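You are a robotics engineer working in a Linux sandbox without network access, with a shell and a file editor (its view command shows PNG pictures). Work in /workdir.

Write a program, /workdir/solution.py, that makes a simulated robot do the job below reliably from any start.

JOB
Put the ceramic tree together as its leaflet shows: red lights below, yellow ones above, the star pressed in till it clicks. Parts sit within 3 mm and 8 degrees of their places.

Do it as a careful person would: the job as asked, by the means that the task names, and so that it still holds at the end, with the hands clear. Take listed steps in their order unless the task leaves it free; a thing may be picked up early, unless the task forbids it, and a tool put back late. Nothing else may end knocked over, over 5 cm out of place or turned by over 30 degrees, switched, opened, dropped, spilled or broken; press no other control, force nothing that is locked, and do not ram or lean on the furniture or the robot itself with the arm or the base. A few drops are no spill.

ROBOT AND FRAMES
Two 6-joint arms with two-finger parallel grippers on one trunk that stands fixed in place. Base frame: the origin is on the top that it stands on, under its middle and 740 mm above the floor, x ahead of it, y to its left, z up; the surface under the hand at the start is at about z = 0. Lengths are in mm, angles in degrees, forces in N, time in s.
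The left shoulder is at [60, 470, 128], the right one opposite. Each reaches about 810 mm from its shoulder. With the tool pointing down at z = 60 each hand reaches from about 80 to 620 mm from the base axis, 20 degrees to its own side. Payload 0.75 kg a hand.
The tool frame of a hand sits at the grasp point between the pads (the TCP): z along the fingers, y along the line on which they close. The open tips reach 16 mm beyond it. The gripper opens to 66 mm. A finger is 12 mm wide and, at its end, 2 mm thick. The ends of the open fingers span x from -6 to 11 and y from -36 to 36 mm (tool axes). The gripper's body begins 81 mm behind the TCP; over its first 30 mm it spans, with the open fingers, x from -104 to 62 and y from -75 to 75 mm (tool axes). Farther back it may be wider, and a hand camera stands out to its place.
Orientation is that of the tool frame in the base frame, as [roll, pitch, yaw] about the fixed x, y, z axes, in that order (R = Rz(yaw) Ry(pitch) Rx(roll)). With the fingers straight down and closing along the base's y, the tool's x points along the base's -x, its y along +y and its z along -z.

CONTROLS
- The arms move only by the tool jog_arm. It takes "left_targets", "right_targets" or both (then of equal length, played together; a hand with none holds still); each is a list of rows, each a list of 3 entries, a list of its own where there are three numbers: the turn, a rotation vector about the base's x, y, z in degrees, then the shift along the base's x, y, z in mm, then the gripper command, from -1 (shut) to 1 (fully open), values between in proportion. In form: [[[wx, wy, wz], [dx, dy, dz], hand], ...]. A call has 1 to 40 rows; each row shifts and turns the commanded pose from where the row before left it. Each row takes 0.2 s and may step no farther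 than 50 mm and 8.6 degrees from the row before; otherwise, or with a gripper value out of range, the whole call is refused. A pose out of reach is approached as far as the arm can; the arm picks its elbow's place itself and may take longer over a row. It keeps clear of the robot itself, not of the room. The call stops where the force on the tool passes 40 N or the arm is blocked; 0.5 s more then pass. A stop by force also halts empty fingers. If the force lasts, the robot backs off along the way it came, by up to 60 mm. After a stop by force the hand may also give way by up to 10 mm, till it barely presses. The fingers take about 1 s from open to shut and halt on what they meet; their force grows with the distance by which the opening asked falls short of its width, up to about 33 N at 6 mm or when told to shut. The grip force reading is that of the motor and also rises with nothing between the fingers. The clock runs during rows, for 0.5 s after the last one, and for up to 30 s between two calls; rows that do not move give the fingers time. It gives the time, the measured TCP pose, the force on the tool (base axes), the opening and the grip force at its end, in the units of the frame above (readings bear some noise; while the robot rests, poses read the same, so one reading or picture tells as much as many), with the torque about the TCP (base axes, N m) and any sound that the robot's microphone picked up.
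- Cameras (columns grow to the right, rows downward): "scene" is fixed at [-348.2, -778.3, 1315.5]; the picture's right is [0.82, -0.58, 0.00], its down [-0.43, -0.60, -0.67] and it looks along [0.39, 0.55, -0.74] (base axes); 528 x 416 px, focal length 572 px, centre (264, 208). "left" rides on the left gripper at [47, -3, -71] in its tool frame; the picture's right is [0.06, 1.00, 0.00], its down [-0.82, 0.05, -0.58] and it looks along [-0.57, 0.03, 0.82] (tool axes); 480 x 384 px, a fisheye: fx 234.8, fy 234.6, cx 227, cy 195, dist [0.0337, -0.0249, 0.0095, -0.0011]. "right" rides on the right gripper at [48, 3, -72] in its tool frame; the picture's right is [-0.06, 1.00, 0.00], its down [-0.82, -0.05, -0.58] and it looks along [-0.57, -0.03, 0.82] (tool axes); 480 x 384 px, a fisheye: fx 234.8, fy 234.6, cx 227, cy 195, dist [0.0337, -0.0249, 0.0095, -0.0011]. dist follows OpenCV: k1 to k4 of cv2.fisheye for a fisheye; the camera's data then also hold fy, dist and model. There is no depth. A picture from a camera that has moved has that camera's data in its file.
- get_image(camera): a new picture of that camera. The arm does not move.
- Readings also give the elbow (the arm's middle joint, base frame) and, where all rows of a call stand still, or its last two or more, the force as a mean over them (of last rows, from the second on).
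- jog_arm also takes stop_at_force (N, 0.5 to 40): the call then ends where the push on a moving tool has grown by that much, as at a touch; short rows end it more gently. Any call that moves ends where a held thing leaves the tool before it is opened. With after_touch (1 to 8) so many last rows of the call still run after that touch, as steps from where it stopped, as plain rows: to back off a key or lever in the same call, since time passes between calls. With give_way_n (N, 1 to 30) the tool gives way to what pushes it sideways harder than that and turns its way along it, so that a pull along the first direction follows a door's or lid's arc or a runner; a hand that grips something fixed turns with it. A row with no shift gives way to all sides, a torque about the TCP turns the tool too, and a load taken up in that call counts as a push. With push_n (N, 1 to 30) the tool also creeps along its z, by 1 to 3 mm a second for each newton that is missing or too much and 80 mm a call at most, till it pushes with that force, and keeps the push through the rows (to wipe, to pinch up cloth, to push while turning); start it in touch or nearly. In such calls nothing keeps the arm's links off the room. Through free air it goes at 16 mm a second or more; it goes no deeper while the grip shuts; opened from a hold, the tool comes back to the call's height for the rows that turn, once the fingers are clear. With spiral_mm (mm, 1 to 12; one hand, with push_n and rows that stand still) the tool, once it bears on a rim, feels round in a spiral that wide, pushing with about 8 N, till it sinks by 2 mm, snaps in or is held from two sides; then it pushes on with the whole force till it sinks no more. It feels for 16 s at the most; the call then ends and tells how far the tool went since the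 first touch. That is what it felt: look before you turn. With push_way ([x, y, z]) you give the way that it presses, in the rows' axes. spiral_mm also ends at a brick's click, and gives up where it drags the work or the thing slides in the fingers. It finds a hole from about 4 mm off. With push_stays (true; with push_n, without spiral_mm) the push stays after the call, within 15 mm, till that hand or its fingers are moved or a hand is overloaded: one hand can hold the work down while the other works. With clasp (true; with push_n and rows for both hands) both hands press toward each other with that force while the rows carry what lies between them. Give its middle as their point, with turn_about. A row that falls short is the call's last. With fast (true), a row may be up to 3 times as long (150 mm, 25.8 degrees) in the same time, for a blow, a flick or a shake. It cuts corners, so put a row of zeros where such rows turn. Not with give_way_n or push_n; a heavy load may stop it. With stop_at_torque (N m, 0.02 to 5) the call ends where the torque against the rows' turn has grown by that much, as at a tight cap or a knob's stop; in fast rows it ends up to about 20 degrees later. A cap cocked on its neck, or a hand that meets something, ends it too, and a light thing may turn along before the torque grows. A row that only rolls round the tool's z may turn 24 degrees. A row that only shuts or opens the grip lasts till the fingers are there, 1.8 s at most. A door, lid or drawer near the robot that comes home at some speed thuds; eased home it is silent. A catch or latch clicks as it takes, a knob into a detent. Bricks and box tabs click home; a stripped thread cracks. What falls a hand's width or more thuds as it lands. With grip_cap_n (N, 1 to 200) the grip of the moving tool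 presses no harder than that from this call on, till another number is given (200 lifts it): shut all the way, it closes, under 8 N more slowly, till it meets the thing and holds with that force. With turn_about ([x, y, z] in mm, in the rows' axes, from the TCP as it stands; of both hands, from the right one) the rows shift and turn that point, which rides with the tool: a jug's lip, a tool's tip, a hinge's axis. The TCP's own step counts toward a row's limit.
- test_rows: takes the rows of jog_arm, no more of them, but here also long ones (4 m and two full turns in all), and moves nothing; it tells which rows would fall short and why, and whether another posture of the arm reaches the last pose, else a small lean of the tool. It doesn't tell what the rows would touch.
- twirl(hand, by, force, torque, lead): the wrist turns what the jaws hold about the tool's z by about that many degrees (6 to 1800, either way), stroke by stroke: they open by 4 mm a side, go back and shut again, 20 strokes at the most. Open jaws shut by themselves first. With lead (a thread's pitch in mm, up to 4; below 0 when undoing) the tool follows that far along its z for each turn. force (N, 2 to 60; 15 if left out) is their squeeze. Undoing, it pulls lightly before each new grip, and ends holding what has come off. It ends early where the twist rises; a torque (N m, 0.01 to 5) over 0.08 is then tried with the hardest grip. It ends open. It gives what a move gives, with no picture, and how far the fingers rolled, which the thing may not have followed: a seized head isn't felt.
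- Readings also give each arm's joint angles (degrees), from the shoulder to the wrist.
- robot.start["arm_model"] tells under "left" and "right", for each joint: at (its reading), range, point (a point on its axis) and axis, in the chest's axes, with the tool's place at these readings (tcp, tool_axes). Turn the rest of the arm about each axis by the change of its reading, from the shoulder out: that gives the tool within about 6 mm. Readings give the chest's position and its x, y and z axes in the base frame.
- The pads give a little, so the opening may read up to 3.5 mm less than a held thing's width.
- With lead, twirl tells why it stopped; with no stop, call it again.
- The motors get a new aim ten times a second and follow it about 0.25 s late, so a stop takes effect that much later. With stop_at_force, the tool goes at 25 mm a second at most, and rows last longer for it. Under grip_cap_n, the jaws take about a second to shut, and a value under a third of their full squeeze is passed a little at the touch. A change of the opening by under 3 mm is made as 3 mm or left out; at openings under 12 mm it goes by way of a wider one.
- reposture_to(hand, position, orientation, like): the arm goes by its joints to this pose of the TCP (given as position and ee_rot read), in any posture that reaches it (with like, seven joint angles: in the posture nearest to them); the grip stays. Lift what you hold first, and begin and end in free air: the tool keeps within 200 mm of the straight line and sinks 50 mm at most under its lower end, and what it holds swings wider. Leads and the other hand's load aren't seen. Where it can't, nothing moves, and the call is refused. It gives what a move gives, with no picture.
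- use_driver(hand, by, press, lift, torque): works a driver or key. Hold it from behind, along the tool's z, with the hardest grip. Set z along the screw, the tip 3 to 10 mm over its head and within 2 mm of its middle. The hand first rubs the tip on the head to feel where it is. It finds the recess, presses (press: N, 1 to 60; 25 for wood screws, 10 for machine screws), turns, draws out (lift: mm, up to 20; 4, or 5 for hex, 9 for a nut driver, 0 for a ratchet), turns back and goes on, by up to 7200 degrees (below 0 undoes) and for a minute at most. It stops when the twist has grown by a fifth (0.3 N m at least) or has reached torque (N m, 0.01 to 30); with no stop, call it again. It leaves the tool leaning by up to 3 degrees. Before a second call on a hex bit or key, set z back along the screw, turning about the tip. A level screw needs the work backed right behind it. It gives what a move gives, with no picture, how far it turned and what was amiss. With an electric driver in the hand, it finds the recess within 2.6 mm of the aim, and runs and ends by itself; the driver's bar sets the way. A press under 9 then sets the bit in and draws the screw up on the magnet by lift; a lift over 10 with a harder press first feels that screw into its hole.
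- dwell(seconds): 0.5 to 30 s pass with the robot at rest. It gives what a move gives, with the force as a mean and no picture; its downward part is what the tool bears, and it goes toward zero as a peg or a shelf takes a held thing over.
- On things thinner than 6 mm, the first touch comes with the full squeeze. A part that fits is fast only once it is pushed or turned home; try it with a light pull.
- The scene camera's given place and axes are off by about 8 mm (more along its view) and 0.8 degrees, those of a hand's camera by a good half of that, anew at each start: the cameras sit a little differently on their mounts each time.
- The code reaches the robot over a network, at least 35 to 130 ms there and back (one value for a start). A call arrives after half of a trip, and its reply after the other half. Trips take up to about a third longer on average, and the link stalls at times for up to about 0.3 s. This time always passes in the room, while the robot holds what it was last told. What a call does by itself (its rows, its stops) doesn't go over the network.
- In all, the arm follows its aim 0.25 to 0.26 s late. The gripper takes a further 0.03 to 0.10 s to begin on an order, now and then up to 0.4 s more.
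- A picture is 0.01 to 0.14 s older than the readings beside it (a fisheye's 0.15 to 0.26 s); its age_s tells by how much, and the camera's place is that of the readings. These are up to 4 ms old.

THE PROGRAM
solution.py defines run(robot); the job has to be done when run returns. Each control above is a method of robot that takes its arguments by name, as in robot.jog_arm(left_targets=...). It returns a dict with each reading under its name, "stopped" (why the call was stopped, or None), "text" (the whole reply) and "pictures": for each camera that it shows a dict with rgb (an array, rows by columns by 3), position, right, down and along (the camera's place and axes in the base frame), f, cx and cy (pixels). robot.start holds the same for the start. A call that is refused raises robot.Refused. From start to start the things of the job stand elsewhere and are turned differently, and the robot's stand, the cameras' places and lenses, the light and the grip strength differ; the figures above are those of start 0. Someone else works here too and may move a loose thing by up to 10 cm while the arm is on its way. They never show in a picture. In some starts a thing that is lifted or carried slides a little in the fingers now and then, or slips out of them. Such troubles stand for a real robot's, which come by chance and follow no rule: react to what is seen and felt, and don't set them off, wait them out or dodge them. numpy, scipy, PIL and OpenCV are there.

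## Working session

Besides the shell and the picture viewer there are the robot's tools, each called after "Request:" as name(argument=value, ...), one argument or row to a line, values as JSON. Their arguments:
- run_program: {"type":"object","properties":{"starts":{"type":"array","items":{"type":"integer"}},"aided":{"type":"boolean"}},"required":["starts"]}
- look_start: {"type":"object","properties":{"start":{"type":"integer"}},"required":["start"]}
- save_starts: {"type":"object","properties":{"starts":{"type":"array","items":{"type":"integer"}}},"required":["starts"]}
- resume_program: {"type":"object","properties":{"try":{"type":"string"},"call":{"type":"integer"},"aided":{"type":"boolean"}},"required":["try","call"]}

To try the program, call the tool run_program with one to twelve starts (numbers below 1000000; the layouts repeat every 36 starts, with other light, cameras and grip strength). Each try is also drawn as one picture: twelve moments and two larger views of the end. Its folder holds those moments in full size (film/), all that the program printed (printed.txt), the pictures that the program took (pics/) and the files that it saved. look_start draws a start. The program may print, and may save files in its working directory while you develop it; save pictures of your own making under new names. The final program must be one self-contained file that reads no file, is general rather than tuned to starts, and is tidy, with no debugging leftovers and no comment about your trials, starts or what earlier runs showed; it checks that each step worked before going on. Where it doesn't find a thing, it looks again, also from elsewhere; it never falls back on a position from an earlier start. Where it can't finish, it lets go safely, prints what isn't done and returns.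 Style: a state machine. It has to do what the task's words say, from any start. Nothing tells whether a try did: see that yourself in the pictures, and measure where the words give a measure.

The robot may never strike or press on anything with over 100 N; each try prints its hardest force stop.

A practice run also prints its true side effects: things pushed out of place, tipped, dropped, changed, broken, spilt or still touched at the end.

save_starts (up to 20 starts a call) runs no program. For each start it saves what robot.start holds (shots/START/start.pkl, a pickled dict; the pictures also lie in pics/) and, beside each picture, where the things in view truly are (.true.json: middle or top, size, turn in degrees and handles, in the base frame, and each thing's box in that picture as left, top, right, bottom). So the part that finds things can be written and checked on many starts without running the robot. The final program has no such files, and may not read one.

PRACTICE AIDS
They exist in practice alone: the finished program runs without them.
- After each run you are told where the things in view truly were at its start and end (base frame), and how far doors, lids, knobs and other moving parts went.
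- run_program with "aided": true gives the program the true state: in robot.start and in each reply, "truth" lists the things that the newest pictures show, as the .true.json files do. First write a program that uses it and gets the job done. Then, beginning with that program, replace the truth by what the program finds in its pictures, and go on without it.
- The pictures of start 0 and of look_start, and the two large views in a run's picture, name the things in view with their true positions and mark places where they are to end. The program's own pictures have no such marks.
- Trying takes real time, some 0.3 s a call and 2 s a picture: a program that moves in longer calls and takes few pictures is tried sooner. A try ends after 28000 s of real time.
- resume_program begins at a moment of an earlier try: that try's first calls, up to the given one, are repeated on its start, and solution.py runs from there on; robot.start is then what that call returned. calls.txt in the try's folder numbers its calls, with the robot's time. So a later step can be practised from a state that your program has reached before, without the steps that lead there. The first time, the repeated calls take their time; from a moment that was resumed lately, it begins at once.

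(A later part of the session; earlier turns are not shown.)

```bash
cd /workdir; cat src/h_job.py
```

```text
# --------------------------------------------------------------------------------------- job

class Step:
    """One place of the tree: which shape goes there, on which carrier, and where in the carrier's frame."""

    def __init__(self, shape, carrier, socket=None):
        self.shape, self.carrier, self.socket = shape, carrier, socket
        self.seat = shift(z=carrier.platform) if socket is None else shift(*socket) @ shift(z=-STEM_LENGTH)
        self.part, self.troubles, self.misses = None, 0, 0
        self.tried = []  # the tool's poses from which the carrier could not be made out


def leaflet_steps():
    return [Step(LARGE, BASE), *(Step(RED, LARGE, socket) for socket in LARGE.sockets),
            Step(MEDIUM, LARGE), *(Step(YELLOW, MEDIUM, socket) for socket in MEDIUM.sockets),
            Step(SMALL, MEDIUM), Step(STAR, SMALL, SMALL.sockets[0])]


class Plan(NamedTuple):
    cost: float
    arm: Arm
    part: Part
    hold: np.ndarray
    direct: bool


class Builder:
    """The state machine. Every state is a method that returns the next state."""

    PARKING = {"left": (300, 500, 310), "right": (300, -500, 310)}
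    SURVEY = {"right": [(300, -120, 280, 135, 5), (280, -130, 290, 0, 8), (370, -130, 290, 0, 30), (300, -40, 270, 65, 22)],
              "left": [(280, 170, 290, 0, 8), (370, 170, 290, 0, 30), (310, 130, 280, -125, 10),
                       (340, 330, 280, -165, 0), (280, 470, 290, 0, 8), (370, 470, 290, 0, 30)]}
    RETRY_RANGES = (0.0, 1.6, -1.8, 0.0, 3.2, -3.6)
    MOST_TROUBLES = 14

    def __init__(self, robot):
        self.robot, self.calibration, self.room = robot, Calibration(), Room()
        self.arms = {side: Arm(robot, side, self.calibration) for side in SHOULDERS}
        self.steps = leaflet_steps()
        self.arm, self.step, self.plan, self.first_view = self.arms["left"], self.steps[0], None, None
        self.surveyed, self.reviewed, self.clicked = False, True, False

    def run(self):
        state = self.survey
        while state:
            try:
                state = state()
            except (Trouble, self.robot.Refused) as trouble:
                print(f"{self.step.shape.name}: {trouble}")
                state = self.recover

    # ----- states

    def survey(self):
        """Look over the table with both hands, calibrate them, and note the parts and the clutter."""
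        views = []
        for side, other in (("left", "right"), ("right", "left")):
            self.park(self.arms[other])
            self.arm, own = self.arms[side], []
            for x, y, z, yaw, tilt in self.SURVEY[side]:
                self.travel(shift(x, y, z) @ hand_down(yaw, tilt))
                own.append(self.arm.look())
            self.arm.adjust_camera(own)
            views += own
        for shape, pose in calibrate(self.calibration, views).items():
            self.room.parts.append(Part(shape, pose))
        for view in views:
            self.room.note(view)
        self.surveyed = True
        return self.choose

    def choose(self):
        """Take up the first open step, and choose the part and the arm for it."""
        step = next((step for step in self.steps if step.part is None), None)
        if self.step.troubles > self.MOST_TROUBLES:
            return self.finish
        if step is None and not self.clicked:
            self.step = self.steps[-1]
            return self.press
        if not self.reviewed and (step is None or step.socket is None):
            return self.review
        if step is None:
            return self.finish
        self.step = step
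        if self.carrier is None or not self.room.loose(step.shape):
            return self.search
        if not self.carrier.squared:
            self.use(self.arms["left"])
            self.locate(self.carrier)
        plans = [plan for plan in map(self.plan_for, self.in_the_way()) if plan.arm]
        self.plan = min(plans or map(self.plan_for, self.room.loose(step.shape)), key=lambda plan: plan.cost)
        if self.plan.arm is None:
            self.use(self.arms["left" if self.plan.part.middle[1] > -100 else "right"])
            self.locate(self.plan.part)
            raise Trouble("no hand can bring it to its place")
        return self.inspect

    def search(self):
        """Look round the table from near by, till the missing part turns up."""
        shape = self.step.carrier if self.carrier is None else self.step.shape
        places = [np.array([x, y, 15.0]) for x in (130, 300, 470) for y in range(-220, 700, 170)]
        self.room.false_places.clear()
        self.step.troubles += 1
        while places and self.step.troubles <= self.MOST_TROUBLES:
            places.sort(key=lambda place: -length(place - self.arm.tool[:3, 3]))
            place = places.pop()
            self.use(self.arms["left" if place[1] > -100 else "right"])
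            self.travel(Planner(self.room).viewpoint(self.arm, place[None], 240 + 20 * (self.step.troubles % 5)))
            view = self.look()
            fit = find_scalloped(view, shape) if isinstance(shape, Scalloped) else None
            if fit:
                self.room.parts.append(Part(shape, upright(fit.pose, 0)))
            if fit or self.room.loose(shape):
                return self.choose
        self.step.troubles += 4
        raise Trouble(f"found no {shape.name}")

    def inspect(self):
        """Measure the chosen part from near by, and plan anew with what was seen."""
        arm, part = self.use(self.plan.arm), self.plan.part
        try:
            self.first_view = self.locate(part)
        except Gone:
            return self.choose
        self.plan = self.plan_for(part)
        return self.grasp if self.plan.arm is arm else self.choose

    def grasp(self):
        arm, part, grip = self.arm, self.plan.part, self.plan.part.shape.grip
        self.travel(shift(z=HOVER) @ part.pose @ self.plan.hold)
        if not self.confirm(part, [self.first_view, self.look()]):
            raise Trouble(f"the {part.shape.name} is not where it was")
        tool = part.pose @ self.plan.hold
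        arm.set_opening(grip.width + grip.spare)
        arm.approach(shift(z=28) @ tool, PADS, (5,), across=1.5)
        arm.approach(shift(z=4) @ tool, PADS, (8, 4), across=1.0)
        if arm.lower(tool, PADS, stride=5, firmness=5) > 3:
            raise Trouble("the fingers met something on the way down")
        arm.set_opening(0)
        if not -4 < arm.opening - grip.width < 2.5:
            raise Trouble(f"the fingers closed to {arm.opening:.0f} mm")
        in_hand = inverse(arm.tool) @ part.pose
        part.in_hand = shift(y=-carry(in_hand, part.shape.middle)[1]) @ in_hand
        arm.load = part
        self.room.bare |= self.room.ground_of(part)
        arm.rise(HOVER)
        self.look(fit_new_load)
        return self.deliver

    def deliver(self):
        """Decide whether the held part goes to the tree or to a stop on the table."""
        if not self.plan_for(self.arm.load).direct:
            return self.set_down
        return self.stack if self.step.socket is None else self.insert

    def set_down(self):
        arm, part = self.arm, self.arm.load
        planner, held = Planner(self.room), (inverse(part.in_hand)[None], np.zeros(1))
        _, _, rest = min((planner.relay(arm, taker, part, self.seats_for(part), *held) for taker in self.arms.values()),
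                         key=lambda option: option[0])
        if rest is None:
            raise Trouble("there is no room to set it down")
        self.travel(shift(z=HOVER) @ rest @ inverse(part.in_hand))
        self.look()
        tool, foot = rest @ inverse(part.in_hand), part.in_hand[:3, 3]
        arm.approach(shift(z=5) @ tool, foot, (8, 4), across=2)
        arm.lower(shift(z=-8) @ tool, foot, stride=2, firmness=2.5)
        self.let_go()
        part.pose, part.seen_from = shift(z=rest[2, 3] - part.pose[2, 3]) @ part.pose, 0.0
        part.set_downs += 1
        if part.set_downs > 2:
            raise Trouble("it has been set down again")
        return self.choose

    def stack(self):
        """Lower the held tier on to its carrier's tenon; the small tier does not show which way it fits."""
        arm, part = self.arm, self.arm.load
        self.locate(self.carrier)
        for _ in range(1 if part.shape.square else 2):
            seat = self.best_seat()
            self.travel(shift(z=HOVER) @ seat @ inverse(part.in_hand))
            self.look()
            tool, foot = seat @ inverse(part.in_hand), part.in_hand[:3, 3]
            arm.approach(shift(z=TENON_HEIGHT + 3) @ tool, foot, (9, 5, 2), across=0.6)
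            above = arm.lower(shift(z=-6) @ tool, foot, stride=4, firmness=4) - 6
            if abs(above) < 3.5:
                self.let_go()
                return self.check
            arm.rise(HOVER - above)
            if not part.shape.square:
                part.in_hand = part.in_hand @ turn(2, 45)
        raise Trouble(f"it came to rest {above:.0f} mm above its seat")

    def insert(self):
        """Put the held peg's stem into its socket, and watch that the tier does not tip under it."""
        arm, part, carrier, step = self.arm, self.arm.load, self.carrier, self.step
        on_carrier = self.hover_over_socket()
        seat, socket = carrier.pose @ on_carrier, carry(carrier.pose, step.socket)
        sight = unit(socket - (seat @ inverse(part.in_hand) @ arm.mount)[:3, 3])
        range_error = part.shape.range_error + arm.range_error
        seat = shift(*-sight * (range_error + self.RETRY_RANGES[step.misses % len(self.RETRY_RANGES)])) @ seat
        tool, tip = seat @ inverse(part.in_hand), part.in_hand[:3, 3]
        arm.approach(shift(z=STEM_LENGTH + 2.5) @ tool, tip, (8, 5.5, 3, 1.3), across=0.45)
        for depth in (4, 7.5):
            arm.lower(shift(z=STEM_LENGTH - depth) @ tool, tip, stride=8, firmness=3)
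            moved = socket_shift(self.look(fit_load if part.shape is STAR else None), carrier.shape, carrier.pose, step.socket)
            held = arm.tool @ part.in_hand
            NOTES.append(f'[in {STEM_LENGTH - (held - seat)[2, 3]:.1f} moved {moved if moved is None else moved.round(1)}]')
            if moved is None or -moved[2] > 0.45 * depth or (held - seat)[2, 3] - moved[2] > STEM_LENGTH - 0.5 * depth:
                step.misses += 1
                arm.ease_up(depth + 4)
                raise Trouble("the stem missed the socket")
            if lean(inverse(seat) @ held) > 6:
                raise Trouble("it has swung in the fingers")
        NOTES.append(f'[slope {length(sight[:2]) / -sight[2]:.1f} range {range_error:.1f} seen {(socket + moved - held[:3, 3])[:2] @ sight[:2] / (sight[:2] @ sight[:2]):.1f}]')
        arm.range_error += 0.6 * (socket + moved - held[:3, 3] - range_error * sight)[:2] @ sight[:2]
        self.let_go()
        return self.check

    def check(self):
        """See that the part stays in its seat."""
        part, view = self.plan.part, self.look()
        if isinstance(part.shape, Peg):
            part.pose, self.reviewed = self.nearest_seat(part.pose), False
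            NOTES.append(f'[share {colour_share(view, part.shape, part.pose):.2f}]')
            if self.missing([part], view):
                self.room.parts.remove(part)
                raise Trouble("it has not stayed in its socket")
        else:
            if not self.confirm(part, [view]):
                self.locate(part)
            gap = twist(inverse(self.nearest_seat(part.pose)) @ part.pose)
            NOTES.append(f'[gap {gap.round(1)}]')
            if length(gap[:3]) > 6 or length(gap[3:]) > 8:
                raise Trouble("it is not in its seat")
        self.step.part, part.mounted, part.squared = part, True, True
        return self.choose

    def press(self):
        """Press the star home, with a fingertip on each side of its top, till it clicks."""
        star, planner = self.step.part, Planner(self.room, without=self.step.part)
        tilts = np.tile((0, 12, 25), 2)
        holds = shift(z=STAR_SHOULDER) @ hand_down(np.repeat((90, 270), 3), tilts) @ shift(*-FINGERTIPS)
        costs = {arm: planner.cost(arm, star.pose @ holds, hand_points(20)) + (tilts / 15) ** 2 + (arm is not self.arm)
                 + strain(arm.joints_for(shift(z=25) @ star.pose @ holds)) for arm in self.arms.values()}
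        arm = self.use(min(costs, key=lambda arm: costs[arm].min()))
        hold, self.reviewed = holds[costs[arm].argmin()], False
        if self.missing([star], self.locate(self.carrier)):
            self.step.troubles += 1
            return self.review
        self.travel(shift(z=35) @ star.pose @ hold)
        fit = refit([self.look()], STAR, star.pose)
        NOTES.append(f'[star fit {fit and (fit.pose - star.pose)[:3, 3].round(1)} cost {costs[arm].min():.1f}]')
        tool, clicks = (fit.pose if fit else star.pose) @ hold, arm.clicks
        arm.set_opening(20)
        try:
            arm.approach(shift(z=18) @ tool, FINGERTIPS, (5,), across=1.2)
            arm.approach(shift(z=4) @ tool, FINGERTIPS, (5, 2), across=0.8)
            for depth in np.arange(-2, 13, 1.5):
                if arm.clicks == clicks:
                    arm.step_to(carry(tool, FINGERTIPS) - (0, 0, depth), FINGERTIPS, trust=0)
                    NOTES.append(f'{depth}:{(carry(arm.tool, FINGERTIPS) - carry(tool, FINGERTIPS))[2]:.1f}/{self.robot.log[-1][2][arm.side + "_wrist_force"][2]:.0f}')
        finally:
            self.clicked = arm.clicks > clicks
        if not self.clicked:
            raise Trouble("it has not clicked")
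        arm.rise(40)
        arm.set_opening(Arm.FULL_OPENING)
        return self.choose

    def review(self):
        """Look the tree over, and take up again any step whose peg is gone."""
        done = [step for step in self.steps if step.part]
        self.use(self.arms["left"])
        view = self.locate([step.part for step in done if step.socket is None][-1])
        missing = self.missing([step.part for step in done if step.socket is not None], view)
        for step in done:
            if step.part in missing:
                print(f"a {step.shape.name} is missing from the tree")
                self.room.parts.remove(step.part)
                step.part, step.troubles = None, step.troubles + 3
                self.clicked &= step.shape is not STAR
        self.reviewed = True
        return self.choose

    def recover(self):
        """Get the hand clear, find out whether it still holds its part, and go on from there."""
        self.step.troubles += 1
        arm, part = self.arm, self.plan and self.plan.part
        if part:
            part.failures += 1
        try:
            if arm.load and arm.opening < arm.load.shape.grip.width - 5:
                print(f"the {arm.load.shape.name} has slipped out of the fingers")
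                self.room.parts.remove(arm.load)
                arm.load = None
            if arm.load is None and arm.grip == -1:
                arm.set_opening(arm.opening + 10)
            arm.rise(np.clip(300 - arm.tool[2, 3], 0, 30))
            if arm.load is None:
                arm.set_opening(Arm.FULL_OPENING)
        except (Trouble, self.robot.Refused) as trouble:
            print(f"while backing off: {trouble}")
        if self.step.troubles > self.MOST_TROUBLES:
            return self.give_up
        if not self.surveyed:
            return self.survey
        return self.deliver if arm.load else self.choose

    def give_up(self):
        """Leave a held part on the table, or else on whatever is under the hand."""
        arm = self.arm
        for way_out in (self.set_down, self.lower_load):
            try:
                if arm.load:
                    way_out()
            except (Trouble, self.robot.Refused) as trouble:
                print(f"while letting go: {trouble}")
        return self.finish

    def finish(self):
        try:
            self.arm.set_opening(Arm.FULL_OPENING)
            self.arm.load = None
            self.park(self.arm)
        except (Trouble, self.robot.Refused) as trouble:
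            print(f"while clearing the hand: {trouble}")
        undone = [f"{step.shape.name} not in place" for step in self.steps if step.part is None]
        if not self.clicked:
            undone.append("star not pressed in")
        print(f"Not done: {', '.join(undone)}." if undone else "The tree is put together.")

    # ----- planning

    @property
    def carrier(self):
        return self.room.part(self.step.carrier)

    def in_the_way(self):
        """The loose parts that would be caught under the large tier, while that is not yet on the base."""
        if self.step.shape is not LARGE:
            return []
        return [part for part in self.room.parts if part.shape not in (BASE, LARGE) and part.failures < 4 and length(
            (carry(part.pose, part.shape.hull) - self.carrier.pose[:3, 3])[:, :2]).min() < LARGE.radius + 8]

    def seats(self):
        """The poses that the step's part may have on the tree."""
        turns = np.arange(0, 360, 15 if self.step.shape in (RED, YELLOW) else 90)
        return self.carrier.pose @ self.step.seat @ turn(2, turns)

    def seats_for(self, part):
        """The step's seats; for a part whose turn has not come, poses above them."""
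        return self.seats() if part.shape is self.step.shape else shift(z=120) @ self.seats()

    def nearest_seat(self, pose):
        return min(self.seats(), key=lambda seat: abs(wrap(heading(seat[:, 0]) - heading(pose[:, 0]))))

    def best_seat(self):
        arm, seats, hold = self.arm, self.seats(), inverse(self.arm.load.in_hand)
        costs = Planner(self.room).mounting(arm, arm.load.shape, seats, hold[None])[:, 0]
        if costs.min() > Planner.WORST_COST:
            raise Trouble("its place is out of reach")
        for tool in self.step.tried:
            costs += 3 * np.exp(-(length(twist(inverse(tool) @ seats @ hold)[:, 3:]) / 40) ** 2)
        return seats[np.argmin(costs + np.abs(arm.joints_for(seats @ hold) - arm.joints).max(1) / 200)]

    def plan_for(self, part):
        """The cheapest way to bring the part to the tree or, if its turn has not come, out of the way."""
        planner, seats = Planner(self.room, without=part), self.seats_for(part)
        if part.in_hand is None:
            picks = {arm: planner.pick(arm, part) for arm in self.arms.values()}
            picks = {arm: pick for arm, pick in picks.items() if len(pick[0])}
        else:
            picks = {self.arm: (inverse(part.in_hand)[None], np.zeros(1))}
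        plans = [Plan(planner.WORST_COST, None, part, None, False)]
        for arm, pick in picks.items() if part.shape is self.step.shape else ():
            cost, hold = planner.direct(arm, part, seats, *pick)
            plans.append(Plan(cost, arm, part, hold, True))
        relay_cost = planner.RELAY_COST * (1 + part.set_downs)
        if min(plan.cost for plan in plans) > relay_cost + 1:
            for arm, pick in picks.items():
                for taker in self.arms.values():
                    cost, hold, _ = planner.relay(arm, taker, part, seats, *pick)
                    plans.append(Plan(cost + relay_cost, arm, part, hold, False))
        plan = min(plans, key=lambda plan: plan.cost)
        return plan._replace(cost=plan.cost + part.failures if plan.arm else np.inf)

    # ----- moving

    def use(self, arm):
        """Go on with this arm, once the other is out of its way."""
        if arm is not self.arm:
            self.park(self.arm)
        self.arm = arm
        return arm

    def park(self, arm):
        self.arm = arm
        self.travel(shift(*self.PARKING[arm.side]) @ hand_down(0, 8))

    def travel(self, tool):
        self.arm.follow(Planner(self.room).way(self.arm, tool))

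    def hover_over_socket(self):
        """Bring the held peg close over its socket and measure the tier there; return the seat on that tier."""
        arm, part, carrier = self.arm, self.arm.load, self.carrier
        seat = self.best_seat()
        on_carrier = inverse(carrier.pose) @ seat
        self.travel(shift(z=STEM_LENGTH + HOVER) @ seat @ inverse(part.in_hand))
        if not self.confirm(carrier, [self.look()]):
            self.locate(carrier)
            self.travel(shift(z=STEM_LENGTH + HOVER) @ carrier.pose @ on_carrier @ inverse(part.in_hand))
        tool = carrier.pose @ on_carrier @ inverse(part.in_hand)
        arm.approach(shift(z=STEM_LENGTH + 14) @ tool, part.in_hand[:3, 3], (4,), across=1.5)
        if not self.confirm(carrier, [self.look()]):
            self.step.tried.append(tool)
            raise Trouble(f"cannot make out the {carrier.shape.name} under it")
        return on_carrier

    def lower_load(self):
        part = self.arm.load
        table = carry(self.arm.tool @ part.in_hand, part.shape.hull)[:, 2].min()
        self.arm.lower(shift(z=-table - 5) @ self.arm.tool, PADS, stride=6, firmness=3)
        self.let_go()

    def let_go(self):
        arm, part = self.arm, self.arm.load
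        part.pose, part.in_hand, arm.load = arm.tool @ part.in_hand, None, None
        arm.set_opening(part.shape.grip.width + part.shape.grip.spare)
        arm.rise(HOVER)
        arm.set_opening(Arm.FULL_OPENING)

    # ----- looking

    def look(self, measure_load=fit_load):
        """Take a picture; measure the load in it, and note what it shows of the table."""
        view, load = self.arm.look(), self.arm.load
        if load and self.arm.opening < load.shape.grip.width - 5:
            raise Trouble("the hand is empty")
        if load and measure_load:
            load.in_hand = measure_load(view, load.shape, load.in_hand)
            view.develop()
        self.room.note(view)
        return view

    def move(self, part, pose):
        """Take note of a part's new pose; the whole tree goes with a mounted part."""
        change = pose @ inverse(part.pose)
        for other in self.room.parts:
            if other is part or part.mounted and other.mounted:
                other.pose = change @ other.pose
        part.seen_from = 0.0

    def confirm(self, part, views):
        """Measure the part anew; tell whether it is still about where it was."""
        fit = refit(views, part.shape, part.pose) if part in self.room.parts else None
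        if fit:
            self.move(part, fit.pose)
        return fit is not None

    def locate(self, part):
        """Look at the part, from new sides if need be, till its pose is certain; return that view."""
        shape, earlier = part.shape, []
        while len(earlier) < 5 and part in self.room.parts:
            points = carry(part.pose, np.concatenate(shape.pieces[:2])[::4])
            distance = (150 + shape.radius) * (1 + 0.15 * len(earlier))
            earlier.append(Planner(self.room).viewpoint(self.arm, points, distance, earlier))
            self.travel(earlier[-1])
            view = self.look()
            fit = refit([view], shape, part.pose)
            if fit is None:
                fit = find_again(view, shape, part.pose)
                part.squared &= fit is None or (part.mounted and shape is not BASE)
            if fit and part in self.room.parts:
                square = fit.pose if part.squared or isinstance(shape, Peg) else squared_up(fit)
                self.move(part, fit.pose if square is None else square)
                if square is not None:
                    part.squared = True
                    return view
        if part.mounted:
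            raise Trouble(f"cannot make out the {shape.name}")
        self.room.discard(part)
        raise Gone(f"the {shape.name} is no longer where it was")

    def missing(self, pegs, view):
        """The pegs that show in their sockets neither in this view nor in three more, each from another side."""
        missing, earlier = [], []
        while True:
            unseen = [peg for peg in pegs if colour_share(view, peg.shape, peg.pose) < 0.5]
            earlier = earlier if unseen[:1] == pegs[:1] else []
            if len(earlier) == 3:
                missing.append(unseen.pop(0))
                earlier = []
            pegs = unseen
            if not pegs:
                return missing
            points = carry(pegs[0].pose, pegs[0].shape.pieces[0][::8])
            earlier.append(Planner(self.room).viewpoint(self.arm, points, 190, earlier))
            self.travel(earlier[-1])
            view = self.look()


def run(robot):
    Builder(robot).run()
```

```bash
cd /workdir; cat src/e_arm.py src/f_room.py
```

```text
# --------------------------------------------------------------------------------------- arm

class Trouble(Exception):
    """A step has not gone as planned."""


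class Gone(Trouble):
    """A loose part is not to be found at its place."""


def read_pose(reply, side):
    pose = shift(*reply[side + "_position"])
    pose[:3, :3] = Rotation.from_euler("xyz", reply[side + "_ee_rot"], degrees=True).as_matrix()
    return pose


def paced(side, corners):
    """Joint angles, one set for each row, along the straight legs between these sets; slow at both ends."""
    dense = np.concatenate([between(a, b, 12) for a, b in zip(corners, corners[1:])])
    tools = forward(side, dense)
    strides = np.c_[length(np.diff(tools[:, :3, 3], axis=0)) / 28,
                    length(twist(tools[1:] @ inverse(tools[:-1]))[:, 3:]) / 5.5, np.abs(np.diff(dense, axis=0)) / 6]
    progress = np.r_[0, np.cumsum(strides.max(1) + 1e-9)]
    times = np.linspace(0, 1, int(1.6 * progress[-1]) + 2)[1:]
    marks = progress[-1] * (times - 0.6 * np.sin(2 * np.pi * times) / (2 * np.pi))
    return np.stack([np.interp(marks, progress, angles) for angles in dense.T], -1)


class Arm:
    """One arm with its gripper and its camera.

    Friction lets each joint rest anywhere in a band about its aim, and the arm's weight draws the
    shoulder's band aside. `aim` is the reckoned aim of the joints; every reading corrects it.
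    """

    PLAY = np.array([0.11, 0.65, 0.33, 0.11, 0.09, 0.17])
    SHOULDER_JOINT = np.eye(6)[1]
    TRIAL_SHIFTS = np.mgrid[-3:4, -3:4, -3:4].reshape(3, -1).T
    FULL_OPENING = 66.0

    def __init__(self, robot, side, calibration):
        self.robot, self.side, self.calibration = robot, side, calibration
        self.load, self.grip, self.clicks = None, 1.0, 0
        self.range_error = 0.0  # this hand's share of a held peg's range error, learnt from the pegs it has set
        self.take_reading(robot.start)
        self.aim = self.joints + self.band(self.joints)[0]
        picture = robot.start["pictures"][side]
        camera = shift(*picture["position"])
        camera[:3, :3] = Rotation.from_matrix(np.c_[picture["right"], picture["down"], picture["along"]]).as_matrix()
        self.lens, self.white_balance = Lens(picture), np.ones(3)
        self.mount = inverse(read_pose(robot.start, side)) @ camera

    def take_reading(self, reply):
        self.joints = backward(self.side, read_pose(reply, self.side))
        self.opening = reply[self.side + "_opening"]
        self.clicks += any(sound in str(reply.get("heard")) for sound in ("click", "snap"))

    def tool_at(self, joints):
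        return self.calibration.tool_at(self.side, joints)

    def joints_for(self, tool):
        return self.calibration.joints_for(self.side, tool)

    @property
    def tool(self):
        return self.tool_at(self.joints)

    # ----- the camera

    def look(self):
        return View(self, self.robot.get_image(camera=self.side)["pictures"][self.side]["rgb"])

    def adjust_camera(self, views):
        """Find the camera's true seat from the fingers in these views, and its colour cast from the table."""
        wood = np.concatenate([view.raw[:150][~view.mask[:150]] for view in views]) + 1.0
        wood = wood[wood[:, 0] > 60]
        blueness = wood[:, 2] / wood[:, 0]
        self.white_balance = 180 * WOOD / np.median(wood[blueness < np.percentile(blueness, 70)], 0)
        fits = [Fit(view, Fingers(view.opening), view.tool, (4, 4, 6, 0.4, 0.4, 0.4), (24, 16, 10, 6, 3, 2),
                    self.lens.dark_corners) for view in views]
        self.mount = inverse(max(fits, key=lambda fit: fit.quality).in_camera)
        for view in views:
            view.develop()

    def behind_load(self):
        """Mask of what the load hides from the camera."""
        if self.load is None:
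            return np.zeros(self.lens.size, bool)
        return grow(self.lens.silhouette(self.load.shape, inverse(self.mount) @ self.load.in_hand), 3)

    def would_see(self, tools, points):
        """The share of the points that the camera has in free sight from each of these tool poses."""
        pixels = self.lens.project(carry(inverse(tools @ self.mount), points))
        return self.lens.shows(pixels, self.lens.behind_fingers(self.mount, self.opening) | self.behind_load()).mean(-1)

    # ----- the joints

    def band(self, joints):
        """How far each joint's aim lies ahead of it on average, and by how much it may differ from that."""
        reach = length((links(self.side, joints)[1][:3, 3] - SHOULDERS[self.side])[:2])
        return (self.SHOULDER_JOINT * (0.95 - reach / 267),
                self.PLAY + self.SHOULDER_JOINT * (max(reach, 270) - 400) / 870)

    def outcome(self, joints, aims):
        """Where the joints come to rest for one aim, or for each of several that lie close together."""
        ahead, play = self.band(aims.reshape(-1, 6)[0])
        return np.clip(joints, aims - ahead - play, aims - ahead + play)

    def jog(self, rows, rest):
        reply = self.robot.jog_arm(**{self.side + "_targets": rows + [[[0, 0, 0], [0, 0, 0], self.grip]] * rest})
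        self.take_reading(reply)
        if reply["stopped"]:
            self.aim = self.joints
            raise Trouble(f"the {self.side} arm stopped: {reply['stopped']}")

    def send(self, commands, trust=0.5):
        """Give one row for each commanded pose; `trust` is how far a short move's reading corrects the aim."""
        for first in range(0, len(commands), 38):
            start, expected, command, rows = self.joints, self.joints, forward(self.side, self.aim), []
            for wanted in commands[first:first + 38]:
                spin, move = twist(wanted @ inverse(command))[3:].round(1), (wanted - command)[:3, 3].round(1)
                rows.append([spin.tolist(), move.tolist(), self.grip])
                command = np.c_[(nudge(np.r_[0, 0, 0, spin]) @ command)[:, :3], command[:, 3] + np.r_[move, 0]]
                expected = self.outcome(expected, backward(self.side, command))
            self.jog(rows, min(len(rows), 2))
            weight = np.minimum(trust * (1 + np.abs(self.joints - start) / 5), 1)
            self.aim = backward(self.side, command) + weight * (self.joints - expected)

    def set_opening(self, width):
        self.grip = float(np.clip(2 * width / self.FULL_OPENING - 1, -1, 1))
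        self.jog([], 3)

    def follow(self, path):
        """Move through these joint angles, one set for each row, making up for the joints' play."""
        ahead, play = self.band(self.joints)
        edge, passed, aims = np.clip((self.aim - self.joints - ahead) / play, -1, 1), self.joints, []
        for joints in path:
            moving = np.abs(joints - passed) > 0.04
            edge, passed = np.where(moving, np.sign(joints - passed), edge), np.where(moving, joints, passed)
            ahead, play = self.band(joints)
            aims.append(joints + ahead + edge * play)
        self.send(forward(self.side, aims))

    def slide(self, tool):
        """Move the tool straight to this pose."""
        start = self.tool
        gap = twist(inverse(start) @ tool)
        corners = self.joints_for(start @ nudge(between(np.zeros(6), gap, 2 + int(length(gap[:3]) / 15))))
        self.follow(paced(self.side, np.clip(corners, JOINT_MIN - 4, JOINT_MAX + 4)))

    def rise(self, height):
        self.slide(shift(z=height) @ self.tool)

    def ease_up(self, height):
        """Rise slowly, so that what the hand has tipped settles back without a jolt."""
        self.send([shift(z=z) @ forward(self.side, self.aim) for z in np.arange(0.6, height, 0.6)])

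    def step_to(self, place, point, trust=0.5):
        """Bring this point of the tool to a near place by a plain shift, which the arm follows best."""
        command = forward(self.side, self.aim)
        best = wanted = place - carry(self.tool_at(self.outcome(self.joints, self.aim)), point)
        for pitch in (2, 0.6, 0.2):
            shifts = best + pitch * self.TRIAL_SHIFTS
            commands = command + nudge(np.c_[shifts, 0 * shifts]) - np.eye(4)
            reached = carry(self.tool_at(self.outcome(self.joints, backward(self.side, commands))), [point])[:, 0]
            costs = length((reached - place) * [1, 1, 0.5]) ** 2 + 0.01 * length(shifts - wanted) ** 2
            best = shifts[costs.argmin()]
        self.send([shift(*best) @ command], trust)

    def approach(self, tool, point, heights, across):
        """Come down to the pose by way of these heights, till this point of the tool is that near to its place."""
        self.slide(shift(z=heights[0]) @ tool)
        place = carry(tool, point)
        for height in (*heights[1:], 0):
            self.step_to(place + (0, 0, height), point)
        for _ in range(4):
            if length((carry(self.tool, point) - place)[:2]) < across:
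                return
            self.step_to(place, point)
        gap = length(carry(self.tool, point) - place)
        if gap > across + 3:
            raise Trouble(f"the {self.side} arm falls short by {gap:.0f} mm")

    def lower(self, tool, point, stride, firmness):
        """Step down to the pose, or till the hand is held up by `firmness` mm; tell how far it stays above."""
        place = carry(tool, point)
        aim = above = (carry(self.tool, point) - place)[2]
        while above > 0.7 and above - aim < firmness:
            aim = max(aim - stride, 0) if aim > 0.5 else aim - min(stride, 1.5)
            self.step_to(place + (0, 0, aim), point, trust=0)
            above = (carry(self.tool, point) - place)[2]
        if above - aim > 2.5:
            self.send([shift(z=above - aim - 1) @ forward(self.side, self.aim)], trust=0)
        return above


# -------------------------------------------------------------------------------------- room

class Part:
    """A part of the tree, and what is known about it."""

    def __init__(self, shape, pose, seen_from=0.0):
        self.shape, self.pose, self.seen_from = shape, pose, seen_from
        self.in_hand = None  # its pose in the tool's frame while it is held
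        self.squared = False  # whether its pose tells which way its tenon faces
        self.mounted = shape is BASE
        self.failures, self.set_downs = 0, 0

    @property
    def middle(self):
        return carry(self.pose, self.shape.middle)

    @property
    def lies(self):
        return lean(self.pose) > 45


def cell_of(points):
    """Row and column of the cell under each point."""
    index = np.clip((points[..., :2] - CELLS[0, 0]) / CELL + 0.5, 0, np.array(CELLS.shape[:2]) - 1).astype(int)
    return index[..., 0], index[..., 1]


def footprint(points):
    corners = np.stack(cell_of(points)[::-1], -1).astype(np.int32)
    return cv2.fillConvexPoly(np.zeros(CELLS.shape[:2], np.uint8), cv2.convexHull(corners), 1) > 0


class Room:
    """The parts, and the heights of everything else around them."""

    TIMBER_HEIGHT, CLUTTER_HEIGHT, LEAFLET_SLOPE, LEAFLET_HEIGHT = 18, 55, 2.0, 280
    NEAREST_LEAFLET, NEAREST_WALL = 470, 625

    def __init__(self):
        self.parts = []
        self.bare, self.timber = np.zeros((2,) + CELLS.shape[:2], bool)
        self.false_places = []
        self.wall = self.NEAREST_WALL

    def part(self, shape):
        return next((part for part in self.parts if part.shape is shape), None)

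    def loose(self, shape):
        return [part for part in self.parts if part.shape is shape and not part.mounted and part.in_hand is None]

    def discard(self, part):
        """Forget a part that was seen wrongly, and take no blob there for one again."""
        if part in self.parts:
            self.parts.remove(part)
            self.false_places.append((part.shape, part.middle))

    def ground_of(self, part):
        """The cells under the part and around it."""
        return grow(footprint(carry(part.pose, part.shape.hull)), 5)

    def note(self, view):
        self.note_table(view)
        behind = np.zeros(view.lens.size, bool)
        for part in self.parts:
            if part.in_hand is None and (part.mounted or isinstance(part.shape, Scalloped)):
                behind |= view.silhouette(part.shape, part.pose)
        for shape in (RED, YELLOW, STAR):
            self.note_pegs(view, shape, grow(behind, 4))

    def note_table(self, view):
        near = length(CELLS - view.camera[:2, 3]) < 1.3 * view.camera[2, 3]
        _, table, timber = from_above(view, 0, grow(view.colour("table"), -1), view.colour("timber"))
        self.bare &= ~grow(grow(near & timber, -5), 4)
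        self.bare |= near & grow(grow(table, -2), 2)
        self.timber |= near & timber

    def note_pegs(self, view, shape, behind):
        """Add the pegs of this shape that the view shows, and drop those whose place it shows empty."""
        unseen, eye = self.loose(shape), view.camera[:3, 3]
        for blob, place in peg_blobs(view, shape):
            doubted = any(other is shape and length(place - at) < 20 for other, at in self.false_places)
            if doubted or behind[blob].mean() > 0.6 or place[1] < -330 or place[0] < -20:
                continue
            distance = length(place - eye)
            part = min(self.loose(shape), key=lambda part: length(part.middle - place), default=None)
            if part is None or length((part.middle - place)[:2]) > 10 + 0.03 * max(distance, part.seen_from):
                part = Part(shape, None, np.inf)
                self.parts.append(part)
            if distance < 0.8 * part.seen_from:
                part.pose, part.seen_from = resting_guesses(view, shape, blob, place)[0], distance
            unseen = [other for other in unseen if other is not part]
        coloured = view.colour(shape.colour)
        for part in unseen:
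            around = grow(view.silhouette(shape, part.pose), 4)
            in_sight = view.shows(view.project(part.middle[None])).all() and not (around & (view.mask | behind)).any()
            if in_sight and length(part.middle - eye) < 330 and coloured[around].mean() < 0.03:
                self.parts.remove(part)

    def heights(self, without=None):
        """For every cell, the height of what stands on it."""
        x, y = np.moveaxis(CELLS, -1, 0)
        standing = [part for part in self.parts if part.in_hand is None]
        free = self.bare.copy()
        for part in standing:
            free |= self.ground_of(part)
        free = grow(grow(free, 3), -3)
        heights = np.where(free, 0, np.where(grow(self.timber, 3), self.TIMBER_HEIGHT, self.CLUTTER_HEIGHT))
        leaflet_foot = median_filter(np.where(free, x, self.NEAREST_LEAFLET).max(0), 21)
        heights = np.maximum(heights, np.minimum(self.LEAFLET_SLOPE * (x - leaflet_foot), self.LEAFLET_HEIGHT))
        self.wall = max([self.wall] + [part.pose[1, 3] + part.shape.radius + 10 for part in standing])
        heights[(y > self.wall) | (length(CELLS) < 30)] = 1000
        for shoulder in SHOULDERS.values():
            heights[length(CELLS - shoulder[:2]) < 50] = 160
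        for part in standing:
            for piece in part.shape.pieces if part is not without else []:
                corners = carry(part.pose, piece)
                heights = np.maximum(heights, footprint(corners) * corners[:, 2].max())
        return heights.astype(np.float32)
```

```bash
cd /workdir; cat src/g_planner.py; cat rec.py; ls runs | tail -12
```

```text
# ---------------------------------------------------------------------------------- planning

HOVER = 45.0


def hand_points(opening):
    """Points on the outside of the hand, in the tool's frame."""
    fingers = [(x, side * (opening / 2 + thickness), 16 - back) for back in (0, 6, 13, 22, 34, 50, 72)
               for side in (-1, 1) for thickness in (0, 2 + 0.43 * back)
               for x in np.linspace(-1 - 0.36 * back, 9 + 0.2 * back, 3)]
    body = [(x, y, z) for z, count in ((-81, 7), (-111, 3))
            for x in np.linspace(-104, 62, count) for y in np.linspace(-75, 75, count)]
    camera = [(x, y, -60) for x in (30, 68) for y in (-22, 0, 22)]
    return np.array(fingers + body + camera)


def loaded_hand_points(arm):
    points = hand_points(arm.opening)
    return points if arm.load is None else np.r_[points, carry(arm.load.in_hand, arm.load.shape.hull)]


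def swaying(arm, tools):
    """A cost for each tool pose in which a held tier leans, since it may swing in the fingers then."""
    if arm.load is None or isinstance(arm.load.shape, Peg):
        return np.zeros(len(tools))
    return 12 * (1 - (tools @ arm.load.in_hand)[:, 2, 2])


def holds_of(part):
    """The tool's poses, in the part's frame, for taking it as it rests, and how awkward each one is."""
    grip = part.shape.grip
    if part.lies:
        foot = shift(*carry(part.pose, (0, 0, grip.lying))[:2], 1.5) @ turn(2, heading(part.pose[:, 2]))
        yaws, tilts = (0, 180), (-40, -30, -15, 0, 15, 30, 40, 50)
    else:
        foot = upright(part.pose) @ shift(z=grip.standing)
        yaws, tilts = np.arange(0, 360, grip.step), (-25, -12, 0, 12, 20, 30, 40)
    holds, costs = [], []
    for tilt in tilts:
        height = 5 * abs(np.sin(np.radians(tilt))) + 3.5 * np.cos(np.radians(tilt))
        holds += [inverse(part.pose) @ foot @ shift(z=height) @ hand_down(yaw, tilt) @ shift(*-PADS) for yaw in yaws]
        costs += [(tilt / (30 if tilt > 0 else 20)) ** 2 / 2] * len(yaws)
    return np.array(holds), np.array(costs)


class Way(NamedTuple):
    cost: float
    risk: float
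    corners: np.ndarray
    path: np.ndarray


class Planner:
    """Chooses an arm's poses and ways by how near they come to its limits and to the things around."""

    MARGINS = ((0, 0), (2, 4), (5, 12), (9, 22))  # in cells sideways and in mm upward
    MARGIN_COSTS = np.array([10.0, 1.2, 0.3, 0.06])
    AROUND_LINKS = np.array([(0, 0, -42), (45, 0, 0), (-45, 0, 0), (0, 45, 0), (0, -45, 0)])
    RELAY_COST, WORST_COST = 6.0, 45.0

    def __init__(self, room, without=None):
        heights = room.heights(without)
        free, base = heights == 0, room.part(BASE)
        if base:
            free &= length(CELLS - base.pose[:2, 3]) > LARGE.radius + 20
        self.clearance = CELL * cv2.distanceTransform(free.astype(np.uint8), cv2.DIST_L2, 5)
        self.maps = np.dstack([cv2.dilate(heights + np.float32(rise) * (heights > 0), disc(cells))
                               for cells, rise in self.MARGINS])

    def crowding(self, arm, joints, points, sag=0.0):
        """A cost for each set of joint angles, from the arm's links and from these points of its tool."""
        elbow, wrist, _ = links(arm.side, joints)
        centres = np.concatenate([carry(elbow, [(-ELBOW_OFFSET, 0, 0), (0, 0, 0)]),
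                                  between(elbow[:, :3, 3], wrist[:, :3, 3], 5)[1:].swapaxes(0, 1)], 1)
        points = np.concatenate([carry(arm.tool_at(joints), np.r_[points, self.AROUND_LINKS - [0, 0, 150]]),
                                 (centres[:, :, None] + self.AROUND_LINKS).reshape(len(joints), -1, 3)], 1)
        return np.sqrt((self.maps[cell_of(points)] > points[..., 2:] - sag).sum(1)) @ self.MARGIN_COSTS

    def cost(self, arm, tools, points):
        joints = arm.joints_for(tools)
        costs = strain(joints)
        possible = np.isfinite(costs)
        if possible.any():
            costs[possible] += self.crowding(arm, joints[possible], points)
        return costs

    def visit(self, arm, shape, tools):
        """A cost for going down to each of these poses with the fingers just open around the shape."""
        points = hand_points(shape.grip.width + shape.grip.spare)
        return self.cost(arm, tools, points) + strain(arm.joints_for(shift(z=HOVER) @ tools))

    def pick(self, arm, part):
        """The arm's possible holds on the part, with their costs."""
        holds, costs = holds_of(part)
        costs = costs + self.visit(arm, part.shape, part.pose @ holds)
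        return holds[np.isfinite(costs)], costs[np.isfinite(costs)]

    def place(self, arm, shape, poses, holds):
        """A cost for every pose (rows) and every hold (columns); a hand that points upward is shunned."""
        tools = poses[:, None] @ holds
        return self.visit(arm, shape, tools) + 4 * np.square(np.maximum(tools[..., 2, 2] + 0.6, 0))

    def mounting(self, arm, shape, seats, holds):
        """As `place`, for seats on the tree; a peg's aim is the better the more steeply the camera looks down."""
        costs = self.place(arm, shape, seats, holds)
        if isinstance(shape, Peg):
            steepness = unit((holds @ arm.mount)[:, :3, 3])[:, 2]
            costs += np.where(steepness > 0.3, 5 * (1 - steepness) ** 2, np.inf)
        return costs

    def direct(self, arm, part, seats, holds, costs):
        """The cost and the hold of the cheapest way for this arm to bring the part to one of its seats."""
        totals = costs + self.mounting(arm, part.shape, seats, holds).min(0)
        return totals.min(), holds[totals.argmin()]

    def free_spots(self, shape, arms):
        """Spots on the bare table with room for the shape, and within easy reach of the arms."""
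        awkward = np.max([np.abs(length(CELLS - SHOULDERS[arm.side][:2]) - 420) for arm in arms], 0)
        merit = np.minimum(self.clearance - shape.radius, 45) - np.maximum(awkward - 100, 0) / 3
        merit[(self.clearance < shape.radius + 6) | (CELLS[..., 0] < 110)] = -np.inf
        for _ in range(14):
            if merit.max() > -np.inf:
                spot = CELLS[np.unravel_index(merit.argmax(), merit.shape)]
                merit[length(CELLS - spot) < 35] = -np.inf
                yield spot

    def relay(self, giver, taker, part, seats, holds, costs):
        """The cost, the giver's hold and the resting pose of the cheapest way with a stop on the table."""
        shape = part.shape
        rest = shape.lying if part.lies else np.eye(4)
        rest = shift(*-carry(rest, shape.middle)[:2]) @ rest
        later_holds, later_costs = holds_of(Part(shape, rest))
        later_costs = later_costs + self.mounting(taker, shape, seats, later_holds).min(0)
        rests = np.array([shift(*spot) @ turn(2, yaw) @ rest
                          for spot in self.free_spots(shape, (giver, taker)) for yaw in range(0, 360, 20)])
        if not len(rests):
            return np.inf, None, None
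        now, later = np.argsort(costs)[:8], np.argsort(later_costs)[:16]
        giving = costs[now] + self.place(giver, shape, rests, holds[now])
        taking = later_costs[later] + self.place(taker, shape, rests, later_holds[later])
        room = self.clearance[cell_of(carry(rests, [shape.middle])[:, 0])] - shape.radius
        totals = giving.min(1) + taking.min(1) + 12 / room
        best = totals.argmin()
        return totals[best], holds[now][giving[best].argmin()], rests[best]

    def viewpoint(self, arm, points, distance, earlier=()):
        """The tool's pose for a slanting look at the points, unlike the earlier poses."""
        middle = points.mean(0)
        bearing, slant, aside, tilt = (grid.ravel() for grid in np.meshgrid(
            np.arange(0, 360, 20), (22, 35, 48), (-60, -30, 0, 30, 60), (-12, 0, 15, 30)))
        eyes = middle + distance * (turn(2, bearing) @ turn(1, -slant))[:, :3, 2]
        tools = hand_down(bearing + aside, tilt)
        tools[:, :3, 3] = eyes - tools[:, :3, :3] @ arm.mount[:3, 3]
        off_axis = np.degrees(np.arccos(((tools @ arm.mount)[:, :3, 2] * (middle - eyes) / distance).sum(1).clip(-1, 1)))
        sight = middle + (eyes - middle)[:, None] * np.linspace(0.15, 0.8, 12)[:, None]
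        hidden = 1 - arm.would_see(tools, points)
        costs = (self.cost(arm, tools, loaded_hand_points(arm)) + swaying(arm, tools)
                 + 6 * hidden + 10 * (hidden > 0.6) + 0.3 * ((slant - 35) / 13) ** 2 + 0.4 * (off_axis / 30) ** 2
                 + 3 * (self.maps[..., 1][cell_of(sight)] > sight[..., 2])[:, 2:].any(1)
                 + np.abs(arm.joints_for(tools) - arm.joints).max(1) / 150)
        for tool in earlier:
            costs += 4 * np.exp(-(length(eyes - carry(tool, arm.mount[:3, 3])) / (0.6 * distance)) ** 2)
        if costs.min() > 14 and distance < 450:
            return self.viewpoint(arm, points, distance + 50, earlier)
        return tools[costs.argmin()]

    def way(self, arm, tool):
        """Joint angles, one set for each row, to this pose: up as far as needed, across, and down.

        Where each such way comes near to something, its upper corners are varied till one is clear.
        """
        start, points = arm.tool, loaded_hand_points(arm)

        def judged(corners):
            corners = np.clip(corners, JOINT_MIN, JOINT_MAX)
            corners[0], corners[1:-1] = arm.joints, np.clip(corners[1:-1], JOINT_MIN + 6, JOINT_MAX - 6)
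            path = paced(arm.side, corners)
            dense = between(np.r_[[arm.joints], path[:-1]], path, 3)[1:].reshape(-1, 6)
            risk = self.crowding(arm, dense, points, sag=12).sum() + 0.05 * swaying(arm, arm.tool_at(dense)).sum()
            return Way(risk + 0.25 * len(path), risk, corners, path)

        def arch(rise):
            level = min(start[2, 3], tool[2, 3]) + rise
            up, down = (arm.joints_for(np.array([shift(z=share * max(level - pose[2, 3], 0)) @ pose
                                                 for share in (0, 0.5, 1)])) for pose in (start, tool))
            return np.r_[up, [(up[-1] + down[-1]) / 2], down[::-1]]

        best = min((judged(arch(rise)) for rise in (0, 25, 50, 80, 120, 170, 230)), key=lambda way: way.cost)
        dice = np.random.default_rng(0)
        for trial in range(300):
            if best.risk < 6:
                break
            change = dice.normal(0, (8, 8, 10, 18, 15, 20)) * dice.uniform(0.2, 1.3)
            bump = np.maximum(1 - np.abs(np.arange(7) - 2 - trial % 3) / 2, 0)
            best = min(best, judged(best.corners + bump[:, None] * change), key=lambda way: way.cost)
        NOTES.extend([f'[risk {best.risk:.0f}]'] * int(best.risk > 12))
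        return best.path


# ---- development only
import pickle, time, traceback, sys
class Rec:
    def __init__(s, robot):
        s.robot, s.start, s.Refused, s.log = robot, robot.start, robot.Refused, []
    def __getattr__(s, name):
        def call(**kw):
            try: r = getattr(s.robot, name)(**kw)
            except s.robot.Refused as e:
                s.log.append((name, kw, str(e))); raise
            r2 = dict(r)
            if r.get('pictures'):
                r2['pictures'] = {k: dict(p, rgb=cv2.imencode('.png', np.asarray(p['rgb']))[1]) for k, p in r['pictures'].items()}
            if r.get('heard'): NOTES.append(f"<{len(s.log) + 1} {r['heard']}>")
            s.log.append((name, kw, r2)); return r
        return call
def traced(builder, rec):
    for name in STATES:
        def wrap_(f, name=name):
            def g():
                t = time.process_time(); r = None
                try:
                    r = f(); return r
                except Trouble as e:
                    NOTES.append(f'!! {str(e)[:70]}'); raise
                finally:
                    arm = builder.arm
                    TRACE.append(f'{len(rec.log):4d} {name:9s} {builder.step.shape.name:12s} {arm.side} cpu {time.process_time()-t:.1f} cost {builder.plan.cost if builder.plan else 0:.1f} at {np.round(arm.tool[:3,3])} ' + ' '.join(NOTES)); NOTES.clear()
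            return g
        if hasattr(builder, name): setattr(builder, name, wrap_(getattr(builder, name)))
    old = builder.look
    def look(*a, **k):
        load = builder.arm.load; before = load and load.in_hand
        v = old(*a, **k)
        VIEWS.append(dict(call=len(rec.log), by=sys._getframe(1).f_code.co_name, side=v.arm.side, joints=v.joints, opening=v.opening, load=load and load.shape.name, before=before,
                          in_hand=load and load.in_hand, step=builder.steps.index(builder.step), parts=[(p.shape.name, p.pose.copy(), p.mounted) for p in builder.room.parts if p.in_hand is None]))
        return v
    builder.look = look
STATES = 'survey choose search inspect grasp deliver set_down stack insert press check recover finish review give_up'.split()
TRACE, NOTES, VIEWS = [], [], []
def run(robot):
    rec = Rec(robot); b = globals().get('Dev', Builder)(rec); traced(b, rec)
    try: b.run()
    except Exception: traceback.print_exc(); print(traceback.format_exc()[-1500:])
    finally:
        pickle.dump((rec.start, rec.log), open('rec.pkl', 'wb')); open('trace.txt', 'w').write('\n'.join(TRACE) + '\n')
        pickle.dump(dict(views=VIEWS, errors=b.calibration.errors, arms={s: (a.mount, a.white_balance) for s, a in b.arms.items()},
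                         room=(b.room.bare, b.room.timber)), open('views.pkl', 'wb'))
018_start7
019_start0
019_start1
019_start2
019_start33
019_start4
019_start5
020_start2
020_start22
020_start34
020_start7
020_start9
```

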